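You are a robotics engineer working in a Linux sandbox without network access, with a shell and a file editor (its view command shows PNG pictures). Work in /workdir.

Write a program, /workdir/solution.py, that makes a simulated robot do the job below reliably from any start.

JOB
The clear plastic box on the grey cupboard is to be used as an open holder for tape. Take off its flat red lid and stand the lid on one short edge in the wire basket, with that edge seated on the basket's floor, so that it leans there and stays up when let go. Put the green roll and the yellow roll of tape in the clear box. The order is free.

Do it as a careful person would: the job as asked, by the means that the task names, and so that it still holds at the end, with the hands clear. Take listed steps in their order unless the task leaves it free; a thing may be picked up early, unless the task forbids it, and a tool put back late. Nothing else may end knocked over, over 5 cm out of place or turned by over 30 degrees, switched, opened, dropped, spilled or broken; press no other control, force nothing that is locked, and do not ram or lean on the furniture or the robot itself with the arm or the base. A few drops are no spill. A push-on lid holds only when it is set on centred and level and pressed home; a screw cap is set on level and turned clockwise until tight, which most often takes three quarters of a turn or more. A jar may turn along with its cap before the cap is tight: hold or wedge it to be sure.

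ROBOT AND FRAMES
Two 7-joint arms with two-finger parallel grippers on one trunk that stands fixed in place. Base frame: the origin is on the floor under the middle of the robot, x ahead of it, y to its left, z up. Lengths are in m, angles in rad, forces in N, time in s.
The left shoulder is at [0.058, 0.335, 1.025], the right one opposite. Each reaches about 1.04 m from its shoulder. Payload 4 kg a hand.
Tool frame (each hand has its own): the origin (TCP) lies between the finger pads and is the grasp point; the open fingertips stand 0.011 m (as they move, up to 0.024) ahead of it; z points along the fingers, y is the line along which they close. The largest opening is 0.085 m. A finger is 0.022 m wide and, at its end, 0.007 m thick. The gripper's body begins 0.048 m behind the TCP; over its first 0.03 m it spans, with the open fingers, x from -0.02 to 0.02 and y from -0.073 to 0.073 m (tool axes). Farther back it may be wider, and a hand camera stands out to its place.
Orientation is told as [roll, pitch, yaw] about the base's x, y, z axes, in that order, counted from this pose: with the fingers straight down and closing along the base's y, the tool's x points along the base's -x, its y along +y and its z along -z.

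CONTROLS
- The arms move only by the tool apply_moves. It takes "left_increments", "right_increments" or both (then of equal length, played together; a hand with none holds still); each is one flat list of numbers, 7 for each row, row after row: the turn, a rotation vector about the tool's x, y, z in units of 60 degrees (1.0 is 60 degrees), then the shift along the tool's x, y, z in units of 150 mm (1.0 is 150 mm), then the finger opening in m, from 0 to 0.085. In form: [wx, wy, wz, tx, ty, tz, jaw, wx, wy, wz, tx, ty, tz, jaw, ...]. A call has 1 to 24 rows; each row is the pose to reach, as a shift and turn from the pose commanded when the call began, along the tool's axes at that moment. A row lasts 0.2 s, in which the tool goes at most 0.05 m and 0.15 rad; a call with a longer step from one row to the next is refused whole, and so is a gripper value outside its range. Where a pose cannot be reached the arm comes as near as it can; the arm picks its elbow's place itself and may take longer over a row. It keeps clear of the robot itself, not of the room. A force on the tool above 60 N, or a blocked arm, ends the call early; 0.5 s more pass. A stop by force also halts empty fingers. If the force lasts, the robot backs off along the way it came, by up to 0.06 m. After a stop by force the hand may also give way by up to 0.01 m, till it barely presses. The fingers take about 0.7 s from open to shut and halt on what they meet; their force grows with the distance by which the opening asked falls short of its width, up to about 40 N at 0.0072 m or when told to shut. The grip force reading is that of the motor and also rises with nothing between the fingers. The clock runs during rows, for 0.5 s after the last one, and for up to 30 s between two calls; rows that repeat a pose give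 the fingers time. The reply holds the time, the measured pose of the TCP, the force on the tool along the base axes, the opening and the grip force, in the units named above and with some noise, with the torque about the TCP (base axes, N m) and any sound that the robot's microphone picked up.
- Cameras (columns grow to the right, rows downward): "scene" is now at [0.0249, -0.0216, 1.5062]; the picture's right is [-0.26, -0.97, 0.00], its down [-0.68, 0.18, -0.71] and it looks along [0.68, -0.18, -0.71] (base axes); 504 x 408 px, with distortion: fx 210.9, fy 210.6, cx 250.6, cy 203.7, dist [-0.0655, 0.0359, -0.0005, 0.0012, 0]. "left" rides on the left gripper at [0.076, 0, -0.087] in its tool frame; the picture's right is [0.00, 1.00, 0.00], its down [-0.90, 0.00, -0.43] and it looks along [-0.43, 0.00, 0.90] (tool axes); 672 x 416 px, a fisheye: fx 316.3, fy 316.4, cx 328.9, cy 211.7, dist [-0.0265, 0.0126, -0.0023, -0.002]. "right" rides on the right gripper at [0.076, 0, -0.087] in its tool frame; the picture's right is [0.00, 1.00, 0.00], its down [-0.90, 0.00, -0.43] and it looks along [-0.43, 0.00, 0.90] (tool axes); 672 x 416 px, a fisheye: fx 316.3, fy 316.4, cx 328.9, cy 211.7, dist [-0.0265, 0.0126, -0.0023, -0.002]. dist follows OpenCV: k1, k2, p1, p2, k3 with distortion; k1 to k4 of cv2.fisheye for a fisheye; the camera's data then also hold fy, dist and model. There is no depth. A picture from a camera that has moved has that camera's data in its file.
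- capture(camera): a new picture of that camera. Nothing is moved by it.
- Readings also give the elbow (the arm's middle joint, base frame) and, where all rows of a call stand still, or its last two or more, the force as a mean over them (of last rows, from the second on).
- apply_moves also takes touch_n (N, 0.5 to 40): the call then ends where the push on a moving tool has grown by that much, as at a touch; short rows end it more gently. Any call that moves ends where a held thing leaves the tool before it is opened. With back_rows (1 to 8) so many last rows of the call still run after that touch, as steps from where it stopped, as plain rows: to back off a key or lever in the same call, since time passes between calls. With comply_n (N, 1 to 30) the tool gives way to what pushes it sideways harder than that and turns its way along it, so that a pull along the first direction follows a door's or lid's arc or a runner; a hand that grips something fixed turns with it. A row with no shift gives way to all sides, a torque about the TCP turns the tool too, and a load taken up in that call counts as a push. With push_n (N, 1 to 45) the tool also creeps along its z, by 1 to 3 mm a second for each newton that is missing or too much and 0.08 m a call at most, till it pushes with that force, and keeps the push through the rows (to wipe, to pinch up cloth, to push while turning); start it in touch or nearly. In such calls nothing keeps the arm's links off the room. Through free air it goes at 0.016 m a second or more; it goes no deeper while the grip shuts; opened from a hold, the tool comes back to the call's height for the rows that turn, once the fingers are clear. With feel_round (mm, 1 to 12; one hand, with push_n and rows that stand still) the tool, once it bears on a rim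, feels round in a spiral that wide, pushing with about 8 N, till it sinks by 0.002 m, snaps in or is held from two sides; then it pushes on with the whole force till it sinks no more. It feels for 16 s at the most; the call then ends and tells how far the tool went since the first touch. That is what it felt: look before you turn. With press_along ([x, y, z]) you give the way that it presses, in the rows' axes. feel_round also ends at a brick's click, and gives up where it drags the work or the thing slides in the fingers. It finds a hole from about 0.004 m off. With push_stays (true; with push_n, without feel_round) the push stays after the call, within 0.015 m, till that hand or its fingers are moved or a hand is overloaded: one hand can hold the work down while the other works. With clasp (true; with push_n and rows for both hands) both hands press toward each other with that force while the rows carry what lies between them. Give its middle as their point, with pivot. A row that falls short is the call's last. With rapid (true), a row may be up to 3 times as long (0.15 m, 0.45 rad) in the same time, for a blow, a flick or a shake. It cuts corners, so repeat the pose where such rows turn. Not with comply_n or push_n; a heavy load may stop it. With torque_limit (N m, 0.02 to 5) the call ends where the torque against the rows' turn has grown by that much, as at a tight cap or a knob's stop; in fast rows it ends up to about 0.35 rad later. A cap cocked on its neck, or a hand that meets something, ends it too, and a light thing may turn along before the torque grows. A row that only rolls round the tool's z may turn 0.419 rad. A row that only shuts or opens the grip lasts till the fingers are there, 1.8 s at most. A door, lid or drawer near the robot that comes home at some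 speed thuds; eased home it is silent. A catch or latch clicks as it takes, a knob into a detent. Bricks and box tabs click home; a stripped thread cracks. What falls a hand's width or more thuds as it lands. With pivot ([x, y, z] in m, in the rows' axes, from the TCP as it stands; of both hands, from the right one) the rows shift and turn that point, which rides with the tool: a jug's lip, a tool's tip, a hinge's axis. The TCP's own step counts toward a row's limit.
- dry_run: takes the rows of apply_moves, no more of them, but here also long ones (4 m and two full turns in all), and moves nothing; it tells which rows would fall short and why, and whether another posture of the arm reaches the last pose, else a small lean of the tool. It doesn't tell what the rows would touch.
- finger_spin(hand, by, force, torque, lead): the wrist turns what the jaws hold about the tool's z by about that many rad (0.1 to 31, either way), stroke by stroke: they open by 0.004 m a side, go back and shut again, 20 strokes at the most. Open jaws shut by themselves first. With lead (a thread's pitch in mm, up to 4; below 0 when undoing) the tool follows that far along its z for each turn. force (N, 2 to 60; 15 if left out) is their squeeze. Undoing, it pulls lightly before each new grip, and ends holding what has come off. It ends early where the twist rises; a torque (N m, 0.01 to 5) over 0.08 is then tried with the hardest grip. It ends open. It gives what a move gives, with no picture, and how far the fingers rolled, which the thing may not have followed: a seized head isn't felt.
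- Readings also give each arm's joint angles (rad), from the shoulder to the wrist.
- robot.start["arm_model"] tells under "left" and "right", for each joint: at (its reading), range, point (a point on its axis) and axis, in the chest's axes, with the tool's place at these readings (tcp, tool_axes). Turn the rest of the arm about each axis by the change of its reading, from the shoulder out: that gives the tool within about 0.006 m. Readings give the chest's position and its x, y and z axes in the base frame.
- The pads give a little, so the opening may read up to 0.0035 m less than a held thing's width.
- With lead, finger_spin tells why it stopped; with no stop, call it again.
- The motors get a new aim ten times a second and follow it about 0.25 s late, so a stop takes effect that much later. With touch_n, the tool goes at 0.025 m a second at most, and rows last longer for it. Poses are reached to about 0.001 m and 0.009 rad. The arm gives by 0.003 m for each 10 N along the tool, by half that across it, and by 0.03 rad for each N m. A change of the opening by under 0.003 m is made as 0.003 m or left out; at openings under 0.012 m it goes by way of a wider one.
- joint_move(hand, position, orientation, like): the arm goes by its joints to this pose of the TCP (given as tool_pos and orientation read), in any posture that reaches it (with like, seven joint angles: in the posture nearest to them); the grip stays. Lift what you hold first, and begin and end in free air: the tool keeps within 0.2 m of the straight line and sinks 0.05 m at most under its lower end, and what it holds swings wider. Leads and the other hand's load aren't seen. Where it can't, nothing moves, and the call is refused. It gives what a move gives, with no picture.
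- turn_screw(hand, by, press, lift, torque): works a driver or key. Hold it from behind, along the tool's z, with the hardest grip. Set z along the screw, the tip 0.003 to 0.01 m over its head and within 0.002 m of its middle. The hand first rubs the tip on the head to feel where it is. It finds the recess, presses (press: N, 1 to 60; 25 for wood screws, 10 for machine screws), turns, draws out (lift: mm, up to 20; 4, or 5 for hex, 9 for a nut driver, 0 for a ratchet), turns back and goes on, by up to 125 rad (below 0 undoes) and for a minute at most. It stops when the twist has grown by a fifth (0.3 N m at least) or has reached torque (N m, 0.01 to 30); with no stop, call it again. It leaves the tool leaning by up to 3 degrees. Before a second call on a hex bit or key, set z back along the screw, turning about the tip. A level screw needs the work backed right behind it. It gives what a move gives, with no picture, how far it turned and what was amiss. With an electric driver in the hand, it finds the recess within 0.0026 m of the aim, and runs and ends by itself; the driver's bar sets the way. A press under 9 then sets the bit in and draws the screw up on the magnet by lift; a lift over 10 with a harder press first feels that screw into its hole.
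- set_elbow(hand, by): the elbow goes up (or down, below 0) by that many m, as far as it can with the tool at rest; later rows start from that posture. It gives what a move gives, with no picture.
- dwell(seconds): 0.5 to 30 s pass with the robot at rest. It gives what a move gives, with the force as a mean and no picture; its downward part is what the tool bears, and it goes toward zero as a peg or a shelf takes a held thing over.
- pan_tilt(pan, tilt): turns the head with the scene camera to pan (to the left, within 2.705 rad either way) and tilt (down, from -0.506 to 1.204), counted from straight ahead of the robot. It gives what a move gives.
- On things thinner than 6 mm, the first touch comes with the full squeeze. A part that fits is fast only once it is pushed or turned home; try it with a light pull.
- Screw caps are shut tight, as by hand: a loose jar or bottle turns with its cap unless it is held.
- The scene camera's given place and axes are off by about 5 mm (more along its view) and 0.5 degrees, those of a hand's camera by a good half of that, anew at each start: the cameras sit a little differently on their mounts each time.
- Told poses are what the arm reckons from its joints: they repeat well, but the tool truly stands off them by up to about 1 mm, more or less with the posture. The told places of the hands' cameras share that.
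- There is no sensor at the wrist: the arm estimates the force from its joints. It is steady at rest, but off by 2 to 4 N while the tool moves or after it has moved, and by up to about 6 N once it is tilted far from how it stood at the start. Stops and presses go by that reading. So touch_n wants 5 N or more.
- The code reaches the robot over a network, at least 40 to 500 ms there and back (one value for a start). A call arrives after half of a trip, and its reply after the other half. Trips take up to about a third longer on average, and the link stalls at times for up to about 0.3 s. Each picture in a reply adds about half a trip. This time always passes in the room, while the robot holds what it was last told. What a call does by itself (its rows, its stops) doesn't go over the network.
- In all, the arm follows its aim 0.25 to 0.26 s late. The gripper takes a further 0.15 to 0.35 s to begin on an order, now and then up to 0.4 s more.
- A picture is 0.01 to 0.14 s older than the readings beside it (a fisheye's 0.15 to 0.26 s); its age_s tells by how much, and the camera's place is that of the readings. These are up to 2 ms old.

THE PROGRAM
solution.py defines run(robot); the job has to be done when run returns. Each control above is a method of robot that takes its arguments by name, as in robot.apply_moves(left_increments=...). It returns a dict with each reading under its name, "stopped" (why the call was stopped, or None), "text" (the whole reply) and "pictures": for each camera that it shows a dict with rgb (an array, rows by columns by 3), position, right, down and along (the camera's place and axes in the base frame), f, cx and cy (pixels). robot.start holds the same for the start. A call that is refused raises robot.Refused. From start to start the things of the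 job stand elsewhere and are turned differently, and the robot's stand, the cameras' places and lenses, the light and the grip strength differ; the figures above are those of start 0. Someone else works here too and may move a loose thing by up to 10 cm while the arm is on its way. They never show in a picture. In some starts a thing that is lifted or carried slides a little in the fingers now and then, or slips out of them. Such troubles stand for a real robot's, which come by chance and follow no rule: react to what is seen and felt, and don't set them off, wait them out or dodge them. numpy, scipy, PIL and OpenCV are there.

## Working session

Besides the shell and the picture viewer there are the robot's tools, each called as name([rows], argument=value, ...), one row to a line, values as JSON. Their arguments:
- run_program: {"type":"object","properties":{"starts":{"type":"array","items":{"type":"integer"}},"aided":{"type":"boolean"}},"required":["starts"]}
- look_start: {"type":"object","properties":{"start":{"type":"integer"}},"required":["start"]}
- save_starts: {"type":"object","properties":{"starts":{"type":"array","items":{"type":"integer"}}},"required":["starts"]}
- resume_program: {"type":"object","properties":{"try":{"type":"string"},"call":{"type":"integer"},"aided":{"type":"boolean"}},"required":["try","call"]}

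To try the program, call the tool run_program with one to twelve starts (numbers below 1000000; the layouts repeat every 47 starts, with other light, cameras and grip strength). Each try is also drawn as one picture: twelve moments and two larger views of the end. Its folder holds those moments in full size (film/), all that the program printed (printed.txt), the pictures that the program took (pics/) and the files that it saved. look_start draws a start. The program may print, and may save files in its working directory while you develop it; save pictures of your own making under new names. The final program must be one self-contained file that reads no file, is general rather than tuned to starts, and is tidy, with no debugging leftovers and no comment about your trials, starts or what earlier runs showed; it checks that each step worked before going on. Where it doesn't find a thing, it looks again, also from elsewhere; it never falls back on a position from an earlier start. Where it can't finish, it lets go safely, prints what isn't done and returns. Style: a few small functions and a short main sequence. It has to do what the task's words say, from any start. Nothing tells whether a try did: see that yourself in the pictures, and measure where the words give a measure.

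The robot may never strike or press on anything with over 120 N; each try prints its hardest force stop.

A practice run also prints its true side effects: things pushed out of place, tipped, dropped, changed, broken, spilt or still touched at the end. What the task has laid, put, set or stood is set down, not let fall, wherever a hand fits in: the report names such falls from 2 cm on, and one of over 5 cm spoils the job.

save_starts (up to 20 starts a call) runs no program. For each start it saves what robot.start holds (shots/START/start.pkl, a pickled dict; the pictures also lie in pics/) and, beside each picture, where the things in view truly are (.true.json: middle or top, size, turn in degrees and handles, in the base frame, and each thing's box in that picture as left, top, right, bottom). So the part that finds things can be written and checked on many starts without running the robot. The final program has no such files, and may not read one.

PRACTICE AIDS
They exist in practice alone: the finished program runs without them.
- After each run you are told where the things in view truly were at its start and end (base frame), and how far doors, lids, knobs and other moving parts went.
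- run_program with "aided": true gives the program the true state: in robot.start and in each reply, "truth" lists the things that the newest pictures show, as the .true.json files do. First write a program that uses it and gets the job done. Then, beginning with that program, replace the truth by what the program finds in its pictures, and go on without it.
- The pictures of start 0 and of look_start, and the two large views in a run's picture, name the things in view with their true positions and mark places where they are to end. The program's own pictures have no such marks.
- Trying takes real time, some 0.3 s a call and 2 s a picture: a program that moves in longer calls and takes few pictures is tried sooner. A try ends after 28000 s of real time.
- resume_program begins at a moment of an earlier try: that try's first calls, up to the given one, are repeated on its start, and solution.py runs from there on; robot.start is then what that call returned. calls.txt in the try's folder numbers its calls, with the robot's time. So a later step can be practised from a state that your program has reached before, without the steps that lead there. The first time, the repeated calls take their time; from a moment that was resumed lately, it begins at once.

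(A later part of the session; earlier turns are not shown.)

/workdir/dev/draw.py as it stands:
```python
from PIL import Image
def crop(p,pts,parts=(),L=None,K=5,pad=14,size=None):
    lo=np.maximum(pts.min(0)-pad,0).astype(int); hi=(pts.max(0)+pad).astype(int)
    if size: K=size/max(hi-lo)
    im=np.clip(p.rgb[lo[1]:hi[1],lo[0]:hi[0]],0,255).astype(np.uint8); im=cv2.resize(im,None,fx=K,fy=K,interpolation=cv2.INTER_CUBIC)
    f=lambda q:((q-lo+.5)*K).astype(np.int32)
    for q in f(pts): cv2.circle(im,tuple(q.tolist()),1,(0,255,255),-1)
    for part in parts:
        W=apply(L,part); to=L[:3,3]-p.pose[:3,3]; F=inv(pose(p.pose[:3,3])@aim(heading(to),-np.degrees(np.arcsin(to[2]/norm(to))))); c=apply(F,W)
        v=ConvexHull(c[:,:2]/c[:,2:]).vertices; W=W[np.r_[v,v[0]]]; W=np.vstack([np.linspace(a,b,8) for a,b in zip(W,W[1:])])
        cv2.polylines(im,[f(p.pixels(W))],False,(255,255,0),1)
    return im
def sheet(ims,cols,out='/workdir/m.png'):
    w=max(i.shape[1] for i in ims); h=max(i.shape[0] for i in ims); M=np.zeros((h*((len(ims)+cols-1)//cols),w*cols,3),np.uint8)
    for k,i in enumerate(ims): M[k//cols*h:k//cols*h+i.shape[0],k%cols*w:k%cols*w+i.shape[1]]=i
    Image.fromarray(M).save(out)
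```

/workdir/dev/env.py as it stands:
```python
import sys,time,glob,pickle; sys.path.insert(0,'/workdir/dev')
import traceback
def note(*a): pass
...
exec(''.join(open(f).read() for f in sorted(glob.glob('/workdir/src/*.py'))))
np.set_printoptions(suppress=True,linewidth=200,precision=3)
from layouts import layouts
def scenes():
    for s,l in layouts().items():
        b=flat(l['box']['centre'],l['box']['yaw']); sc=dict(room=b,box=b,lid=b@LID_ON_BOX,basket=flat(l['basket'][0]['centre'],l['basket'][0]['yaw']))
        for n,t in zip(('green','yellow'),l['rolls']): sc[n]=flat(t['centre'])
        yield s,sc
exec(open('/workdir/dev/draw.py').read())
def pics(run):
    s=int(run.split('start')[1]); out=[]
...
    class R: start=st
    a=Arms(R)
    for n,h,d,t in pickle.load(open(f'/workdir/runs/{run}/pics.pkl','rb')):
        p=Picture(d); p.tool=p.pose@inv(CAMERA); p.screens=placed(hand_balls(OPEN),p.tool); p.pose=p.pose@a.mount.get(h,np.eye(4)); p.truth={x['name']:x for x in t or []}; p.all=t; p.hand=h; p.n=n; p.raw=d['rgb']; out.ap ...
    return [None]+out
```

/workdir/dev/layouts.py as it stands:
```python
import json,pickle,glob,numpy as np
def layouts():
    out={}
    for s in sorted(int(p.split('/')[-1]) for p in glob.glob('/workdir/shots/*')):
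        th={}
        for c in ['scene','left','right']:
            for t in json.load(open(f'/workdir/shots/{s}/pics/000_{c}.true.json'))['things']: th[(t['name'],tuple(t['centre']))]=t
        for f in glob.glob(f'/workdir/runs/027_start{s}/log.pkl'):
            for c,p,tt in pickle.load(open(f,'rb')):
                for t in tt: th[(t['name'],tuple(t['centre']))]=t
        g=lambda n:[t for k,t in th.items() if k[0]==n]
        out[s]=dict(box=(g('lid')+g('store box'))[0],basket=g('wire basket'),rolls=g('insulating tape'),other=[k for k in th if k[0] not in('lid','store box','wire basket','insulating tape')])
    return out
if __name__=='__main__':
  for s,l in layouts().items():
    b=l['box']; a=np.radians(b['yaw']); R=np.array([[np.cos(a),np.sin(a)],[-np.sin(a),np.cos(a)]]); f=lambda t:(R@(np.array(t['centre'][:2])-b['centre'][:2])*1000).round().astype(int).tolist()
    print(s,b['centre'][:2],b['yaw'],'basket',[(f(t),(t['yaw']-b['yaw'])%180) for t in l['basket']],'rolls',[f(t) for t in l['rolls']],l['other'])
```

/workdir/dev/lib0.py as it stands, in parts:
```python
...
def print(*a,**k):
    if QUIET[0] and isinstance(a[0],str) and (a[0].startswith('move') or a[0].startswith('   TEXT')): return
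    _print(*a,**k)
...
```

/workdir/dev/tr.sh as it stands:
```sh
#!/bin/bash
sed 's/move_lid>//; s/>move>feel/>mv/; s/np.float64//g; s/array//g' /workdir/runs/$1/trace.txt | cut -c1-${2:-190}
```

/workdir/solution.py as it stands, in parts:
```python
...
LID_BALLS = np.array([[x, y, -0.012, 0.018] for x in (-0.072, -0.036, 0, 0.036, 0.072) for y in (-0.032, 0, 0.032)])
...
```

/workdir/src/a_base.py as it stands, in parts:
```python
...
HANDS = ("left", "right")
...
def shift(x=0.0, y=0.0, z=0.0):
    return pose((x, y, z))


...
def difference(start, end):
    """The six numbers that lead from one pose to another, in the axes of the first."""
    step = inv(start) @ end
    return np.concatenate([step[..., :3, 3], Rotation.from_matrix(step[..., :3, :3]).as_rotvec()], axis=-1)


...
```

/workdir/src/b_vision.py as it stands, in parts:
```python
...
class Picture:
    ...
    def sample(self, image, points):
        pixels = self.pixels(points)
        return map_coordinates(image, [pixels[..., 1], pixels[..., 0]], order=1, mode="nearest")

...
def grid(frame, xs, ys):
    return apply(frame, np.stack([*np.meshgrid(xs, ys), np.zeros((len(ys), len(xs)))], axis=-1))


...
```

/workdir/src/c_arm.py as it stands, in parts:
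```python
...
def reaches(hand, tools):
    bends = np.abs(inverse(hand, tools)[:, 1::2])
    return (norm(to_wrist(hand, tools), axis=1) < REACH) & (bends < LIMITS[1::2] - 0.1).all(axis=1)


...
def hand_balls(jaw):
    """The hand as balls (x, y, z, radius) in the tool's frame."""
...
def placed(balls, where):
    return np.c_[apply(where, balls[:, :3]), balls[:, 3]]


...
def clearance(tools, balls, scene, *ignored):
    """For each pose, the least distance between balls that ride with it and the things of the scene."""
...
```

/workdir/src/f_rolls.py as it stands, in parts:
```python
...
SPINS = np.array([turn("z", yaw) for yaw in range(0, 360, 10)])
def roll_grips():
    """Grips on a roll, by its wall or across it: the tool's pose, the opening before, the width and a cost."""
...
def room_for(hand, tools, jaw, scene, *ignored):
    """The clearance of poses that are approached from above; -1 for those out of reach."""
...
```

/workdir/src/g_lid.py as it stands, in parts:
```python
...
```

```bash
    able = (norm(to_wrist(hand, tools), axis=1) < REACH) & (tools[:, :3, 0] @ turn("z", bearing)[:3, 0] > -0.3)
    if able.any():
        able[able] = reaches(hand, tools[able]) & reaches(hand, shift(z=0.06) @ tools[able])
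        room[able] = np.minimum(*(clearance(shift(z=z) @ tools[able], hand_balls(jaw), scene, *ignored)
                                  for z in (0, 0.05)))
    return room


def roll_plans(scene, colour, goals, costs):
    """Ways to take a roll to one of the goals: cost, hand, grip, opening, width and the two tool poses."""
    goals, costs = (goals[:, None] @ SPINS).reshape(-1, 4, 4), np.repeat(costs, len(SPINS))
    for hand, (grip, opening, width, cost) in product(HANDS, roll_grips()):
        picks, places = scene[colour] @ SPINS @ grip, goals @ grip
        at_pick = np.minimum(room_for(hand, picks, opening, scene, colour), 0.007)
        if at_pick.max() > 0.002 and len(places):
            at_place = np.minimum(room_for(hand, places, width + 0.01, scene, colour), 0.006)
            pick = (200 * at_pick - norm(to_wrist(hand, picks), axis=1)).argmax()
            total = np.where(at_place > 0, cost + costs - 200 * (at_place + at_pick[pick]), np.inf)
            if at_place.max() > 0:
                yield total.min(), hand, grip, opening, width, picks[pick], places[total.argmin()]


def plans_to_store(scene, colour):
    """Plans that set a roll, level or leaning, with its lowest edge on the box's floor; the far end is filled first."""
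    leans = [turn("xy", across, along) for across, along in product(range(-16, 17, 8), range(-24, 25, 6))]
    goals = np.array([scene["box"] @ shift(x, 0, 0.004 + 0.031 * norm(lean[:2, 2])) @ lean
                      for x in (0.036, -0.036) for lean in leans])
    goals = goals[clearance(goals, ROLL_BALLS, scene, colour, "box", "lid") > -0.003]
    costs = 30 * (goals[:, 2, 3] - TOP) - 10 * apply(inv(scene["box"]), goals[:, :3, 3])[:, 0]
    return roll_plans(scene, colour, goals, costs)


def plans_to_set_aside(scene, colour):
    """Plans that put a roll on a free place of the cupboard where it is out of the way and easy to reach."""
    goals = np.array([scene["room"] @ shift(x, y) for x in np.arange(-0.29, -0.03, 0.04) for y in (-0.14, 0.14, 0.18)])
    goals = goals[[not blocks_hold({**scene, colour: goal}, colour, 0.02) for goal in goals]]
    free = clearance(goals, ROLL_BALLS, scene, "room")
    costs = norm(goals[:, :3, 3] - scene[colour][:3, 3], axis=1) - 10 * np.minimum(free, 0.08)
    return roll_plans(scene, colour, goals[free > 0.02], costs[free > 0.02])


def pick_roll(arms, scene, colour, hand, opening, width, pick):
    """From above the roll: looks at it once more, goes down and grips it."""
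    roll = follow([arms.picture(hand)], colour, ROLL, scene[colour], LEVEL)
    require(roll is not None and near(roll, scene[colour], 0.01), f"the {colour} roll is no longer there")
    pick = shift(*roll[:3, 3] - scene[colour][:3, 3]) @ pick
    arms.grip(hand, opening)
    arms.move(hand, shift(z=0.05) @ pick, pick, step=0.005, touch_n=10)
    require(abs(arms.grip(hand, 0) - width) < 0.006, f"the fingers missed the {colour} roll")
    del scene[colour]


def move_roll(arms, scene, colour, plans):
    hand, grip, opening, width, pick, place = cheapest(plans, f"the {colour} roll is out of reach")
    note("roll plan", colour, hand, width, pick[2, 2], place[2, 2], (inv(scene["box"]) @ place @ inv(grip))[:3, 2:].T.ravel())  #D
    load, into_box = placed(ROLL_BALLS, inv(grip)), is_stored({**scene, colour: place @ inv(grip)}, colour)
    arms.rest(OTHER[hand], scene)
    arms.travel(hand, scene, lifted(hand, HOVER @ pick, 0), pick, HOVER @ pick, HOVER @ place, place)
    pick_roll(arms, scene, colour, hand, opening, width, pick)
    arms.carry(hand, scene, load, lifted(hand, HOVER @ place, 0), place)
    if into_box and not box_is_there(arms, scene, hand):
        place = pick
        arms.carry(hand, scene, load, lifted(hand, HOVER @ place, 0), place)
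    require(abs(arms.width(hand) - width) < 0.006, f"the {colour} roll slipped")
    arms.feel(hand, shift(z=0.06) @ place, place, step=0.005, touch_n=8)
    arms.grip(hand, width + 0.003, width + 0.012)
    scene[colour] = arms.tool(hand) @ inv(grip)
    arms.move(hand, shift(z=0.06) @ place, lifted(hand, HOVER @ place, 0), step=0.01)
    arms.rise(hand)
    arms.grip(hand, OPEN)


def box_is_there(arms, scene, hand):
    """Whether the open box still stands where it stood, as the hand over it sees it, or else the other hand."""
    for camera in (hand, OTHER[hand]):
        if camera != hand:
            look_at(arms, scene, camera, scene["box"][:3, 3], 0.35)
        box = best_fit([fit_rim([arms.picture(camera)], scene["box"])], 0.3)
        if camera != hand:
            arms.rest(camera, scene)
        if box is not None and near(box, scene["box"], 0.008, 5):
            return True
    return False


E
cat > src/g_lid.py <<'E'
# ---------------------------------------------------------------- the lid

LID_BALLS = np.array([[x, y, -0.012, 0.018] for x in (-0.072, -0.036, 0, 0.036, 0.072) for y in (-0.032, 0, 0.032)])
BASKET_BALLS = np.array([[0.028, 0, 0.015, 0.045], [-0.028, 0, 0.015, 0.045],
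                         [0, 0.018, 0.048, 0.018], [0, -0.018, 0.048, 0.018]])
# The hand comes down behind the box's end and slides in under the lid, which is wider than the fingers open.
HOLD = np.array([shift(x, 0, z) @ aim(0, 20) for x, z in ((-0.105, 0.1), (-0.105, 0.04), (-0.052, 0.022))])
# The lower fingertip ends up under the box's flange, so after the pull the lid is tipped up and drawn forward.
PEEL = np.array([shift(0, y, z) @ aim(-90, pitch, -90) @ shift(z=-tip(0.017)) for y, z, pitch in (
    (0.075, -0.0085, 0), (0.042, -0.0085, 0), (0.042, -0.006, -14), (0.056, -0.006, -14), (0.056, 0.015, -10))])
LID_GRIPS = [shift(0.05, side * 0.021, -0.0085) @ aim(-side * (90 + angle), 0, roll) @ shift(z=-tip(0.017))
             for side in (1, -1) for angle in (0, 15, 30, 45) for roll in (90, -90)]
MEETINGS = np.array([shift(x, y, z) @ turn("zy", yaw, roll) for x, y, z, yaw, roll in product(
    (-0.28, -0.2, -0.12, -0.04), (0.04, 0.1, 0.16, 0.3), (0.15, 0.22), range(0, 360, 15), range(0, 360, 45))])

# The handle halves the basket, so the lid's foot goes into one half and turns to its diagonal on the way down.
# Each stage: the middle of the foot in the basket's frame (mm), then yaw, lean and tilt in the lid's own plane.
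# The stages: over the basket, over its rim, inside it, seated, and pressed on.
WAY_IN = np.array([[40.4, -12.4, 75, -113, 9, -10.5], [40.4, -12.4, 40, -113, 9, -10.5],
                   [40.3, -10.2, 29, -116, 9, -10.5], [38, -13.5, 20.5, -121, 9, -10.5], [38, -13.5, 16, -121, 9, -10.5]])
MIRRORED = WAY_IN * [1, -1, 1, -1, 1, -1] + [0, 0, 0, 180, 0, 0]
UPRIGHT = pose((0, 0, 0.085), np.array([[0, 1, 0], [0, 0, 1], [1, 0, 0]]))
WAYS_IN = [np.array([half @ shift(*row[:3] / 1000) @ turn("zxy", *row[3:]) @ UPRIGHT for row in rows])
           for half in (np.eye(4), HALF_TURN) for rows in (WAY_IN, MIRRORED)]


def blocks_hold(scene, colour, margin=0.006):
    return clearance(scene["box"] @ HOLD, hand_balls(OPEN), {colour: scene[colour]}).min() < margin


def plans_to_open(scene):
    """Heights to which the right hand can lift the closed box for the left one to peel the lid off: cost, lift."""
    holds = scene["box"] @ HOLD
    if reaches("right", holds).all() and clearance(holds, hand_balls(OPEN), scene, "lid", "box", *ROLLS).min() > 0.004:
        for height in np.arange(0.03, 0.12, 0.005):
            peel = shift(z=height) @ scene["box"] @ LID_ON_BOX @ PEEL
            if reaches("left", peel).all() and clearance(peel, hand_balls(0.03), scene, "lid", "box").min() > 0.01:
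                yield height + strain("right", holds).max() + strain("left", peel).max(), shift(z=height)


def check_held(arms, hand):
    require(0.012 < arms.width(hand) < 0.024, "the lid is not between the fingers")


def gauge(arms, hand, grip, pictures, spread=IN_HAND):
    """The pose of the held lid as the pictures show it."""
    check_held(arms, hand)
    lid = follow(pictures, "red", LID, arms.tool(hand) @ inv(grip), spread)
    require(lid is not None, "the lid is not seen in the hand")
    note("gauge", (difference(arms.tool(hand) @ inv(grip), lid) * [1e3, 1e3, 1e3, 57.3, 57.3, 57.3]).round(1))  #D
    return lid


def peel_off(arms, scene, lid):
    """The left hand pinches the lid's long edge and pulls it up, a little farther each time, until it is free."""
    arms.grip("left", 0.03)
    arms.travel("left", scene, *lid @ PEEL)
    arms.move("left", lid @ PEEL[1], step=0.005)
    arms.grip("left", 0)
    for pull in (0.022, 0.034, 0.048):
        check_held(arms, "left")
        arms.feel("left", shift(z=pull) @ lid @ PEEL[1], step=0.003)
        popped = "pop" in arms.readings.get("heard", "")
        arms.feel("left", shift(z=0.002) @ lid @ PEEL[1], step=0.003)
        if popped:
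            break
    require(not arms.feel("left", *lid @ PEEL[2:], step=0.003, touch_n=12), "the lid does not come off")
    check_held(arms, "left")


def take_off_lid(arms, scene):
    """The right hand holds the box a little above the cupboard while the left one peels the lid off."""
    lift, = cheapest(plans_to_open(scene), "the box is out of reach")
    arms.travel("right", scene, *scene["box"] @ HOLD)
    lid = follow([arms.picture(hand) for hand in HANDS], "red", LID, scene["box"] @ LID_ON_BOX, LEVEL)
    require(lid is not None and near(box_under(lid), scene["box"], 0.008, 4), "the box is no longer there")
    holds = box_under(lid) @ HOLD
    arms.move("right", *holds[1:], step=0.005, touch_n=15)
    require(0.07 < arms.grip("right", 0) < 0.083, "the fingers missed the box")
    arms.move("right", lift @ holds[2], step=0.01)
    lid = follow([arms.picture("left")], "red", LID, lift @ lid, IN_HAND)
    require(lid is not None and near(lid @ inv(LID_ON_BOX) @ HOLD[2], arms.tool("right"), 0.01, 5), "the box slipped")
    peel_off(arms, scene, lid)
    arms.feel("right", shift(z=0.004) @ holds[2], step=0.005, touch_n=15)
    arms.feel("right", holds[2], step=0.002, touch_n=8)
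    arms.grip("right", OPEN)
    arms.move("right", *holds[1::-1], step=0.012)
    del scene["lid"]
    return "left", PEEL[1]


def plans_to_stand(scene, holder="left", held=None):
    """Ways to stand the lid in the basket: cost, hand, grip and the lid's way in. Each handover adds to the cost."""
    for hand, grip, way in product(HANDS, LID_GRIPS, WAYS_IN):
        tools = scene["basket"] @ way @ grip
        tools = np.array([*tools, tools[-1] @ BACK])
        if norm(to_wrist(hand, tools), axis=1).max() < REACH and reaches(hand, tools).all():
            room = clearance(tools, hand_balls(0.06), scene, "lid").min()
            beside = clearance(scene["basket"] @ way[-1:], LID_BALLS, scene, "lid", "basket", "room")[0]
            handovers = 1 if hand != holder else 0 if grip is held else 2
            cost = strain(hand, tools).max() - 40 * min(room, 0.03) - 40 * min(beside, 0.015) - 0.5 * tools[-1, 2, 0]
            if room > 0.008:
                yield cost + (-3, 0, 0.6)[handovers], hand, grip, way


def meetings(scene, giver, now, grip, wanted):
    """For each wanted grip of the other hand, the cheapest handover: cost, lid's pose, giver's grip, taker's grip."""
    taker, balls, lids = OTHER[giver], hand_balls(0.045), scene["room"] @ MEETINGS
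    lids = lids[reaches(giver, lids @ grip) & reaches(giver, lids @ grip @ BACK)]
    lids = lids[np.minimum(clearance(lids @ grip, balls, scene), clearance(lids, LID_BALLS, scene)) > 0.02]
    ways = difference(now, lids @ grip)
    costs = 2 * norm(ways[:, :3], axis=1) + norm(ways[:, 3:], axis=1) + strain(giver, lids @ grip)
    costs += ~inside(CUPBOARD, apply(inv(scene["room"]), lids[:, :3, 3]) * [1, 1, 0.5], -0.07)
    for new, twist in product(wanted, (np.eye(4), HALF_TURN)):
        apart, tools = between_hands([twist @ new], 0.045, grip, 0.045)[0], lids @ twist @ new
        able = (apart > 0.012) & reaches(taker, tools) & reaches(taker, tools @ BACK)
        able[able] = np.minimum(clearance(tools[able], balls, scene), clearance(tools[able] @ BACK, balls, scene)) > 0.02
        if able.any():
            total = np.where(able, costs + strain(taker, tools) - 40 * min(apart, 0.02), np.inf)
            yield total.min(), lids[total.argmin()] @ twist, twist @ grip, new


def plans_to_hand_over(scene, giver, now, grip, hand, wanted):
    """Next handovers on the way to that hand and grip; a hand changes its own grip by way of the other one."""
    if giver != hand:
        return meetings(scene, giver, now, grip, [wanted])
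    return [(cost + 0.7 * back[0], lid, old, new) for cost, lid, old, new in meetings(scene, giver, now, grip, LID_GRIPS)
            for back in meetings(scene, OTHER[giver], lid @ new, new, [wanted])]


def hand_over(arms, scene, giver, plans, later):
    """Passes the lid to the other hand, which is to take it through the later poses. Returns that hand and its grip."""
    taker, (lid, grip, new) = OTHER[giver], cheapest(plans, "the lid cannot change hands")
    note("handover", apply(inv(scene["room"]), lid[:3, 3]), lid[:3, 0], lid[:3, 2], between_hands([new], 0.045, grip, 0.045))  #D
    ready = lid @ new @ BACK
    arms.travel(taker, scene, lifted(taker, ready, OVER_ALL), ready, lid @ new, *(stage @ new for stage in later))
    arms.carry(giver, scene, placed(LID_BALLS, inv(grip)), lid @ grip)
    lid = gauge(arms, giver, grip, [arms.picture(hand) for hand in HANDS], LOOSE)
    arms.grip(taker, 0.045)
    arms.move(taker, lid @ new @ BACK)
    arms.move(taker, lid @ new, step=0.012)
    arms.grip(taker, 0)
    check_held(arms, taker)
    arms.grip(giver, 0.045)
    arms.move(giver, arms.tool(giver) @ BACK, step=0.02)
    arms.grip(giver, OPEN)
    arms.rest(giver, scene)
    return taker, new


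def sight_basket(arms, scene, hand, grip, way):
    """Holds the lid over the basket and looks at both. Returns the true grip, or None if the basket has been moved."""
    load, lids = placed(LID_BALLS, inv(grip)), scene["basket"] @ way
    arms.carry(hand, scene, load, lifted(hand, lids[0] @ grip, TOP + 0.105, load), *lids @ grip)
    across = np.cross([0, 0, 1], lids[0, :3, 3] - SHOULDER[hand]) * SENSE[hand][0]
    look_at(arms, {**scene, "lid": arms.tool(hand) @ inv(grip)}, OTHER[hand], lids[-1, :3, 3], 0.3,
            lambda views: np.abs(views[:, :3, 2] @ lids[-1, :3, 2]) - views[:, 2, 2] - 2 * (views[:, :3, 2] @ across > 0))
    pictures, before = [arms.picture(OTHER[hand]), arms.picture(hand)], scene["basket"]
    lid = gauge(arms, hand, grip, pictures)
    places = (before[:3, 3], basket_guess(pictures[0], scene["room"]))
    basket = best_fit([fit_basket(pictures[0], place) for place in places], 1.2)
    require(basket is not None, "the basket is not seen")
    scene["basket"] = basket @ turn("z", 180 * (basket[:, 0] @ before[:, 0] < 0))
    return inv(lid) @ arms.tool(hand) if near(scene["basket"], before, 0.008, 5) else None


def stand_lid(arms, scene, hand, grip, way):
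    """Seats the lid in the basket and opens the fingers around it. If it does not stay up, it is lifted out again."""
    def look():
        return [arms.picture(camera, placed(BASKET_BALLS, scene["basket"])) for camera in HANDS]

    tools = scene["basket"] @ way @ grip
    if not arms.feel(hand, *tools[:3], step=0.003, touch_n=8):
        arms.feel(hand, *tools[3:], step=0.0008, touch_n=5)
    seated = gauge(arms, hand, grip, look())
    in_basket("felt", scene["basket"], arms.tool(hand) @ inv(grip))  #D
    in_basket("seen", scene["basket"], seated)  #D
    if seated[2, 3] < TOP + way[3, 2, 3] + 0.0025 and near(seated, scene["basket"] @ way[3], 0.007, 4):
        arms.grip(hand, 0.021, 0.028, 0.038, 0.05, 0.06)
        lid = follow(look(), "red", LID, seated, LOOSE)
        in_basket("open", scene["basket"], lid)  #D
        if lid is not None and near(lid, seated, 0.009, 6.5):
            scene["lid"] = lid
            arms.move(hand, arms.tool(hand) @ BACK, step=0.008)
            arms.grip(hand, OPEN)
            return True
        arms.grip(hand, 0.04, 0.025, 0)
    arms.feel(hand, shift(z=0.008) @ arms.tool(hand), tools[0], step=0.005)
    return False


def place_lid(arms, scene, holder, grip):
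    """Takes the held lid to the basket, changing hands as needed."""
    for _ in range(8):
        hand, wanted, way = cheapest(plans_to_stand(scene, holder, grip), "the basket is out of reach")
        if hand != holder or wanted is not grip:
            plans = plans_to_hand_over(scene, holder, arms.tool(holder), grip, hand, wanted)
            holder, grip = hand_over(arms, scene, holder, plans, scene["basket"] @ way if hand != holder else [])
            continue
        true_grip = sight_basket(arms, scene, hand, grip, way)
        if true_grip is not None and stand_lid(arms, scene, hand, true_grip, way):
            return
        arms.rest(OTHER[hand], scene)
    raise Failed("the lid does not stay up")


# ---------------------------------------------------------------- bringing things into reach

SHOVES = [turn("z", way) @ shift(far) @ turn("z", yaw - way) for far, way, yaw in product(
    (0, 0.018, 0.035), range(0, 360, 45), range(-21, 22, 7)) if far or not way]


def handle_grips():
    """Ways to pinch the bar of the basket's handle: the tool's poses on the way there."""
    for yaw, pitch in product(range(0, 360, 15), (25, 35, 50)):
        axes = aim(yaw, pitch)
        roll = np.degrees(np.arctan(axes[1, 1] / (axes[1, 0] + 1e-9)))
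        grip = shift(z=0.0585) @ aim(yaw, pitch, roll) @ shift(z=0.012 - tip(0.003))
        yield np.array([grip @ BACK, grip])


def plans_to_shove(scene, name, home, grips, opening, then):
    """Small slides of a thing, near its home, after which there are plans: cost, hand, way to the grip, motion."""
    balls, others = hand_balls(opening), {key: scene[key] for key in scene if key != name and (name, key) != ("box", "lid")}
    body = placed(LID_BALLS * ([0.72, 0.72, 0, 1] if name == "basket" else [1, 1, 0, 1]), shift(z=0.02))

    def free(hand, tools):
        return reaches(hand, tools).all() and clearance(tools, balls, others).min() > 0.005

    takes = [(hand, way) for hand, way in product(HANDS, grips) if free(hand, scene[name] @ way)]
    for goal in (scene[name] @ shove for shove in SHOVES if takes):
        if near(goal, home, 0.038, 23) and clearance(goal[None], body, others)[0] > 0.002:
            gain = min((plan[0] for plan in then({**scene, name: goal})), default=None)
            effort = norm(difference(home, goal) * [10, 10, 0, 0, 0, 1])
            for hand, way in takes if gain is not None else []:
                if free(hand, goal @ way):
                    yield gain + effort + strain(hand, scene[name] @ way).max(), hand, way, goal


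def shove(arms, scene, name, home, grips, opening, then):
    """Slides and turns the box or the basket a little so that the hands can work at it."""
    hand, way, goal = cheapest(plans_to_shove(scene, name, home, grips, opening, then), f"the {name} is out of reach")
    note("shove", name, hand, difference(scene[name], goal) * [1e3, 1e3, 1e3, 57.3, 57.3, 57.3])  #D
    tools = scene[name] @ way
    arms.rest(OTHER[hand], scene)
    arms.grip(hand, opening)
    arms.travel(hand, scene, *tools, *goal @ way[::-1])
    arms.move(hand, *tools[1:], step=0.005, touch_n=10)
    require(opening - 0.021 < arms.grip(hand, 0) < opening - 0.002, f"the fingers missed the {name}")
    arms.move(hand, shift(z=0.002) @ tools[-1], shift(z=0.002) @ goal @ way[-1], goal @ way[-1], step=0.005, touch_n=15)
    scene[name] = goal
    arms.grip(hand, opening)
    arms.move(hand, *goal @ way[-2::-1], step=0.012)
    arms.rise(hand)
    arms.grip(hand, OPEN)


E
cat > src/h_main.py <<'E'
# ---------------------------------------------------------------- the job

def undone(scene):
    """The parts of the job that the scene does not show as done."""
    parts = {"the lid is not standing in the basket": {"lid", "basket"} <= scene.keys() and is_standing(scene)}
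    for colour in ROLLS:
        parts[f"the {colour} roll is not in the box"] = {colour, "box"} <= scene.keys() and is_stored(scene, colour)
    return [part for part, done in parts.items() if not done]


def make_way(arms, scene, homes):
    """Does one thing that has to come before the lid is taken off. Tells whether there was any."""
    hindering = [colour for colour in ROLLS if blocks_hold(scene, colour)]
    if not hindering and not any(plans_to_open(scene)):
        shove(arms, scene, "box", homes.setdefault("box", scene["box"]), [HOLD], OPEN, plans_to_open)
    elif not hindering and not any(plans_to_stand(scene)):
        shove(arms, scene, "basket", homes.setdefault("basket", scene["basket"]), handle_grips(), 0.022, plans_to_stand)
    else:
        if not hindering:
            later = {**scene, "lid": scene["basket"] @ cheapest(plans_to_stand(scene), "")[-1][-1]}
            hindering = [colour for colour in ROLLS if not any(plans_to_store(later, colour))]
        if not hindering:
            return False
        move_roll(arms, scene, hindering[0], plans_to_set_aside(scene, hindering[0]))
    return True


def next_step(arms, scene, homes):
    if is_standing(scene):
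        colour = next(colour for colour in ROLLS if not is_stored(scene, colour))
        move_roll(arms, scene, colour, list(plans_to_store(scene, colour)) or plans_to_set_aside(scene, colour))
    elif not is_closed(scene):
        raise Failed("the lid has fallen")
    elif not make_way(arms, scene, homes):
        place_lid(arms, scene, *take_off_lid(arms, scene))


def run(robot):
    arms, scene, homes, troubles = Arms(robot), {}, {}, []
    for _ in range(20):
        try:
            if not scene:
                scene["room"] = find_room(arms)
                survey(arms, scene)
                if near(scene["room"], scene["box"], 0.03, 8):
                    scene["room"] = scene["box"]
            else:
                survey(arms, scene)
            if not undone(scene):
                break
            next_step(arms, scene, homes)
        except Failed as trouble:
            print("Trouble:", trouble)
            note("TROUBLE", trouble)  #D
            troubles.append(str(trouble))
            for hand in HANDS:
                arms.let_go(hand)
            if troubles.count(str(trouble)) > 1:
                break
    print("Not done: " + "; ".join(undone(scene)) if undone(scene) else "The job is done.")
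E
python - <<'E'
p='/workdir/src/d_robot.py'; s=open(p).read()
s=s.replace('''    def picture(self, camera):''','''    def picture(self, camera, *screens):''').replace('''        hands = np.vstack([placed(hand_balls(self.width(hand)), self.tool(hand)) for hand in HANDS])
        picture = Picture(self.robot.capture(camera=camera)["pictures"][camera], hands)''','''        hands = [placed(hand_balls(self.width(hand)), self.tool(hand)) for hand in HANDS]
        picture = Picture(self.robot.capture(camera=camera)["pictures"][camera], np.vstack([*hands, *screens]))''')
open(p,'w').write(s)
p='/workdir/dev/wrap.py'; s=open(p).read()
s=s.replace('''class _Proxy:''','''def note_scene(scene,missing):
    r=inv(scene['room']); note('SCENE',' '.join(f"{k}{((r@v)[:3,3]*1e3).round().astype(int).tolist()}y{heading((r@v)[:,0]):.0f}z{v[2,2]:.2f}" for k,v in scene.items() if k!='room'),'missing',missing or '')
class _Proxy:''').replace("def _setup(robot): pass","def _setup(robot): pickle.dump(dict(robot.start),open('start.pkl','wb'))")
open(p,'w').write(s)
p='/workdir/dev/env.py'; s=open(p).read()
s=s.replace("def note(*a): pass","import traceback\ndef note(*a): pass\nnote_scene=note")
s=s.replace("st=pickle.load(open(f'/workdir/shots/{s}/start.pkl','rb')) if glob.glob(f'/workdir/shots/{s}') else pickle.load(open(f'/workdir/runs/{run}/start.pkl','rb'))","st=pickle.load(open((glob.glob(f'/workdir/shots/{s}/start.pkl')+[f'/workdir/runs/{run}/start.pkl'])[0],'rb'))")
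s=s.replace("p.tool=p.pose@inv(CAMERA);","p.tool=p.pose@inv(CAMERA); p.screens=placed(hand_balls(OPEN),p.tool);")
open(p,'w').write(s)
E
cat > dev/t2.py <<'E'
exec(open('/workdir/dev/env.py').read())
LOG=[]
def move_roll(arms,scene,colour,plans):
    plans=list(plans); hand,grip,opening,width,pick,place=cheapest(plans,f'{colour} out of reach'); g=place@inv(grip); scene[colour]=flat(g[:3,3])
    LOG.append(f"{'store' if is_stored(scene,colour) else 'ASIDE'}:{colour[0]}/{hand[0]}{'W' if width>.03 else ''}/{min(p[0] for p in plans):.1f}/t{np.degrees(np.arccos(min(g[2,2],1))):.0f}")
def shove(arms,scene,name,*a):
    hand,way,goal=cheapest(plans_to_shove(scene,name,*a),f'{name} out of reach'); d=difference(scene[name],goal); LOG.append(f"SHOVE:{name}/{hand[0]}/{norm(d[:3])*1e3:.0f}/{d[5]*57.3:.0f}"); scene[name]=goal; scene['lid']=scene['box']@LID_ON_BOX
def take_off_lid(arms,scene):
    lift,=cheapest(plans_to_open(scene),'open'); LOG.append(f'lift{lift[2,3]*1e3:.0f}'); del scene['lid']; return 'left',PEEL[1]
def place_lid(arms,scene,holder,grip):
    now=shift(z=.05)@scene['box']@LID_ON_BOX@grip
    for _ in range(5):
        hand,wanted,way=cheapest(plans_to_stand(scene,holder,grip),'stand')
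        if hand==holder and wanted is grip: break
        lid,old,grip=cheapest(plans_to_hand_over(scene,holder,now,grip,hand,wanted),'handover'); holder=OTHER[holder]; now=lid@grip; LOG.append('ho'+str((apply(inv(scene['room']),lid[:3,3])*100).round().astype(int).tolist()).replace(' ',''))
    scene['lid']=scene['basket']@way[3]; LOG.append('stand/'+hand[0])
def play(s,sc):
    LOG.clear(); homes={}; t=time.time()
    try:
        for _ in range(9):
            if not undone(sc): break
            next_step(None,sc,homes)
        else: LOG.append('LOOP')
    except Failed as e: LOG.append(f'FAILED {e}')
    return f"{s} {time.time()-t:.0f}s "+' '.join(LOG)
if __name__=='__main__':
    for s,sc in scenes():
        if len(sys.argv)<2 or str(s) in sys.argv: print(play(s,sc),flush=True)
E
OMP_NUM_THREADS=1 python dev/t2.py
```

```text
0 4s lift45 ho[-20,16,15] stand/r store:g/r/-2.2/t20 ASIDE:y/r/-3.2/t0 ASIDE:y/l/-3.2/t0 ASIDE:y/l/-3.2/t0 ASIDE:y/l/-3.2/t0 ASIDE:y/l/-3.2/t0 ASIDE:y/l/-3.2/t0 ASIDE:y/l/-3.2/t0 LOOP
1 4s ASIDE:y/l/-3.3/t0 SHOVE:box/l/18/-21 lift60 ho[-12,4,15] ho[-12,4,15] stand/l store:g/l/-2.8/t0 store:y/l/-1.5/t29
2 1s lift115 ho[-4,16,15] stand/r store:g/r/-2.6/t12 store:y/r/-1.3/t17
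3 1s lift55 ho[-4,16,15] stand/r store:g/r/-2.4/t20 store:y/r/-0.9/t12
4 3s lift105 ho[-4,10,15] ho[-4,10,15] stand/l store:g/l/-2.2/t20 store:y/l/-0.3/t14
5 0s FAILED basket out of reach
6 2s ASIDE:g/r/-3.2/t0 lift70 ho[-4,16,15] stand/r store:g/r/-2.3/t25 store:y/l/-1.4/t14
7 1s lift45 ho[-20,16,15] stand/r store:g/r/-2.6/t12 store:y/r/-1.3/t17
8 3s lift115 ho[-4,4,15] ho[-4,4,15] stand/l store:g/l/-2.2/t20 store:y/l/-0.3/t14
9 3s lift115 ho[-4,4,15] ho[-4,4,15] stand/l store:g/l/-2.0/t16 store:y/l/-1.4/t14
10 3s ASIDE:g/r/-3.2/t0 lift110 ho[-4,10,15] ho[-4,10,15] stand/l store:g/l/-1.9/t25 store:y/l/-0.3/t14
11 1s ASIDE:y/r/-3.2/t0 lift50 ho[-12,16,15] stand/r store:g/r/-1.9/t17 store:y/r/-1.1/t12
12 1s lift115 ho[-20,16,15] stand/r store:g/l/-2.5/t6 store:y/l/-1.1/t12
13 1s lift115 ho[-12,16,15] stand/r store:g/r/-2.6/t14 store:y/r/-1.4/t14
14 3s lift115 ho[-4,10,15] ho[-4,10,15] stand/l store:g/r/-2.5/t18 store:y/r/-0.8/t14
15 3s lift115 ho[-4,10,15] ho[-4,4,15] stand/l store:g/l/-2.5/t6 store:y/l/-1.0/t14
16 4s SHOVE:box/l/0/-21 ASIDE:g/l/-3.1/t0 lift50 ho[-4,16,15] ho[-4,16,15] stand/l store:g/l/-2.8/t0 store:y/l/-1.4/t14
17 1s ASIDE:y/l/-3.3/t0 lift115 ho[-4,16,15] stand/r store:g/r/-2.0/t16 store:y/r/-1.4/t14
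18 1s lift115 ho[-4,16,15] stand/r store:g/r/-1.7/t25 store:y/l/-0.3/t14
19 3s ASIDE:g/r/-3.2/t0 lift45 ho[-4,4,15] ho[-4,4,15] stand/l store:g/r/-2.2/t29 store:y/l/-0.2/t14
20 1s lift100 ho[-20,16,15] stand/r store:g/r/-2.6/t18 store:y/r/-1.0/t17
21 1s lift105 ho[-4,16,15] stand/r store:g/l/-1.5/t29 store:y/r/-0.9/t12
22 0s FAILED green out of reach
23 1s lift115 ho[-12,16,15] stand/r store:g/r/-2.6/t12 store:y/r/-1.4/t14
24 1s lift115 ho[-12,16,15] stand/r store:g/r/-2.6/t12 store:y/l/-1.4/t14
25 1s lift55 ho[-12,16,15] stand/r store:g/r/-2.5/t14 store:y/r/-1.1/t12
26 3s lift115 ho[-4,10,15] ho[-4,10,15] stand/l store:g/r/-2.6/t18 store:y/r/-1.0/t17
27 1s ASIDE:y/r/-3.2/t0 lift115 ho[-4,16,15] stand/r store:g/l/-2.6/t14 store:y/l/-1.4/t14
28 1s lift115 ho[-4,16,15] stand/r store:g/r/-2.5/t20 store:y/l/-0.9/t17
29 1s ASIDE:y/r/-3.2/t0 lift55 ho[-12,16,15] stand/r store:g/r/-2.6/t14 store:y/r/-1.4/t14
30 3s lift45 ho[-4,4,22] ho[-4,4,22] stand/l store:g/r/-2.5/t20 store:y/r/-0.8/t14
31 1s lift45 ho[-4,16,15] stand/r store:g/r/-2.1/t20 store:y/l/-0.2/t14
32 1s lift65 ho[-20,16,15] stand/r store:g/l/-1.5/t29 store:y/l/-0.3/t14
33 1s lift115 ho[-4,16,15] stand/r store:g/l/-2.6/t14 store:y/l/-1.4/t14
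```

```bash
cd /workdir && cat > /tmp/v.py <<'E'
__name__='x'
exec(open('/workdir/dev/t2.py').read())
S=dict(scenes()); sc=S[22]
for hand,(grip,opening,width,cost) in product(HANDS,roll_grips()):
    picks=sc['green']@SPINS@grip; r=room_for(hand,picks,opening,sc,'green')
    if r.max()>-1: i=r.argmax(); print(hand,width,round(np.degrees((cost/2)**.5)),r.max().round(4),i,{k:clearance(picks[i:i+1],hand_balls(opening),{k:sc[k]})[0].round(3) for k in sc})
sc=S[5]; others={k:v for k,v in sc.items() if k!='basket'}
for hand,way in product(HANDS,handle_grips()):
    T=sc['basket']@way
    if reaches(hand,T).all(): print(hand,way[1,:3,2],way[1,:3,1],{k:clearance(T,hand_balls(.022),{k:sc[k]}).min().round(3) for k in others})
for sh in SHOVES:
    g=sc['basket']@sh; p=list(plans_to_stand({**sc,'basket':g}))
    if p: print(difference(sc['basket'],g)[[0,1,5]],min(p,key=lambda p:p[0])[:2],clearance(g[None],placed(LID_BALLS*[.72,.72,0,1],shift(z=.02)),others))
E
python /tmp/v.py | sed 's/np.float64//g' | cut -c1-200 | head -50
```

```text
left 0.062 40 -0.0128 35 {'room': (0.015), 'box': (-0.0), 'lid': (-0.013), 'basket': (-0.007), 'green': (0.012), 'yellow': (0.307)}
left 0.062 48 -0.0235 0 {'room': (0.014), 'box': (-0.01), 'lid': (-0.023), 'basket': (-0.017), 'green': (0.012), 'yellow': (0.256)}
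left 0.062 56 -0.0248 31 {'room': (0.014), 'box': (-0.013), 'lid': (-0.025), 'basket': (-0.023), 'green': (0.012), 'yellow': (0.341)}
left 0.062 64 -0.0273 33 {'room': (0.012), 'box': (-0.014), 'lid': (-0.027), 'basket': (-0.018), 'green': (0.012), 'yellow': (0.296)}
right 0.062 64 -0.0416 4 {'room': (0.012), 'box': (-0.031), 'lid': (-0.042), 'basket': (-0.014), 'green': (0.012), 'yellow': (0.183)}
right [ 0.906  0.    -0.423] [ 0.423 -0.     0.906] {'room': (0.036), 'box': (-0.004), 'lid': (-0.017), 'green': (0.096), 'yellow': (0.244)}
right [ 0.875  0.235 -0.423] [ 0.435 -0.     0.901] {'room': (0.036), 'box': (-0.004), 'lid': (-0.017), 'green': (0.11), 'yellow': (0.196)}
right [ 0.791  0.212 -0.574] [ 0.587 -0.     0.81 ] {'room': (0.039), 'box': (0.003), 'lid': (-0.007), 'green': (0.14), 'yellow': (0.233)}
right [ 0.785  0.453 -0.423] [ 0.474 -0.     0.88 ] {'room': (0.037), 'box': (-0.001), 'lid': (-0.014), 'green': (0.138), 'yellow': (0.158)}
right [ 0.709  0.41  -0.574] [ 0.629 -0.     0.778] {'room': (0.039), 'box': (0.014), 'lid': (0.004), 'green': (0.164), 'yellow': (0.207)}
right [ 0.641  0.641 -0.423] [ 0.551 -0.     0.835] {'room': (0.038), 'box': (0.017), 'lid': (0.003), 'green': (0.177), 'yellow': (0.146)}
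right [ 0.579  0.579 -0.574] [ 0.704 -0.     0.711] {'room': (0.032), 'box': (0.027), 'lid': (0.016), 'green': (0.198), 'yellow': (0.199)}
right [ 0.453  0.785 -0.423] [ 0.682 -0.     0.731] {'room': (0.016), 'box': (0.044), 'lid': (0.031), 'green': (0.211), 'yellow': (0.165)}
right [ 0.41   0.709 -0.574] [ 0.814 -0.     0.581] {'room': (0.012), 'box': (0.041), 'lid': (0.029), 'green': (0.216), 'yellow': (0.212)}
[ 0.     0.    -0.367] ((-2.292321813532701), 'right') [-0.012]
[ 0.     0.    -0.244] ((-2.292321813532701), 'right') [-0.014]
[ 0.     0.    -0.122] ((-1.6447496361046008), 'right') [-0.015]
[ 0.018  0.    -0.367] ((-2.203403079711279), 'right') [-0.028]
[ 0.018  0.    -0.244] ((-1.6665726870049056), 'right') [-0.03]
[ 0.013  0.013 -0.367] ((-2.292321813532701), 'right') [-0.018]
[ 0.013  0.013 -0.244] ((-2.0792953291311544), 'right') [-0.02]
[ 0.     0.018 -0.367] ((-2.292321813532701), 'right') [-0.004]
[ 0.     0.018 -0.244] ((-2.292321813532701), 'right') [-0.006]
[ 0.     0.018 -0.122] ((-1.9603768617927384), 'right') [-0.007]
[-0.013  0.013 -0.367] ((-2.292321813532701), 'right') [0.005]
[-0.013  0.013 -0.244] ((-2.292321813532701), 'right') [0.003]
[-0.013  0.013 -0.122] ((-2.292321813532701), 'right') [0.002]
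[-0.013  0.013 -0.   ] ((-1.7454996458236276), 'right') [0.002]
[-0.018  0.    -0.367] ((-2.292321813532701), 'right') [0.004]
[-0.018  0.    -0.244] ((-2.292321813532701), 'right') [0.002]
[-0.018  0.    -0.122] ((-2.291881349440006), 'right') [0.001]
[-0.018  0.    -0.   ] ((-1.7118579847275233), 'right') [0.001]
[-0.013 -0.013 -0.367] ((-2.292321813532701), 'right') [-0.006]
[-0.013 -0.013 -0.244] ((-2.292321813532701), 'right') [-0.008]
[-0.013 -0.013 -0.122] ((-1.879158707313757), 'right') [-0.009]
[ 0.    -0.018 -0.367] ((-2.292321813532701), 'right') [-0.02]
[ 0.    -0.018 -0.244] ((-1.998077174652173), 'right') [-0.022]
[ 0.    -0.018 -0.122] ((-1.4867742663862997), 'right') [-0.023]
[ 0.013 -0.013 -0.367] ((-2.1697614186151704), 'right') [-0.029]
[ 0.013 -0.013 -0.244] ((-1.6329310259088015), 'right') [-0.031]
[ 0.035  0.    -0.367] ((-1.5922231282278476), 'right') [-0.044]
[ 0.025  0.025 -0.367] ((-2.292321813532701), 'right') [-0.024]
[ 0.025  0.025 -0.244] ((-1.8579089841002894), 'right') [-0.025]
[ 0.     0.035 -0.367] ((-2.292321813532701), 'right') [0.003]
[ 0.     0.035 -0.244] ((-2.292321813532701), 'right') [0.001]
[ 0.     0.035 -0.122] ((-2.258469241609311), 'right') [0.]
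[ 0.     0.035 -0.   ] ((-1.6784458768968284), 'right') [0.]
[-0.025  0.025 -0.367] ((-2.2855747040169336), 'right') [0.001]
[-0.025  0.025 -0.244] ((-2.272808896825152), 'right') [0.004]
[-0.025  0.025 -0.122] ((-2.2416064427596516), 'right') [0.006]
```

```bash
cd /workdir && cat > /tmp/v.py <<'E'
exec(open('/workdir/dev/env.py').read())
S=dict(scenes()); ims=[]
for s,i in((2,1),(2,2),(7,1),(30,2)):
    p=pics(f'031_start{s}')[i]; xs,ys=np.arange(-.42,.42,.00125),np.arange(.3,-.3,-.00125); G=grid(S[s]['room'],xs,ys)
    im=np.clip(np.dstack([p.sample(p.rgb[...,k],G) for k in range(3)])*1.3,0,255).astype(np.uint8).copy()
    f=lambda x,y:(int((x+.42)/.00125),int((.3-y)/.00125))
    cv2.rectangle(im,f(-.345,-.205),f(.63,.24),(0,255,255),1); cv2.line(im,f(-.42,-.23),f(-.2,-.23),(255,0,255),1); ims.append(im)
sheet(ims,2)
E
python /tmp/v.py
```

```text
(no output)
```

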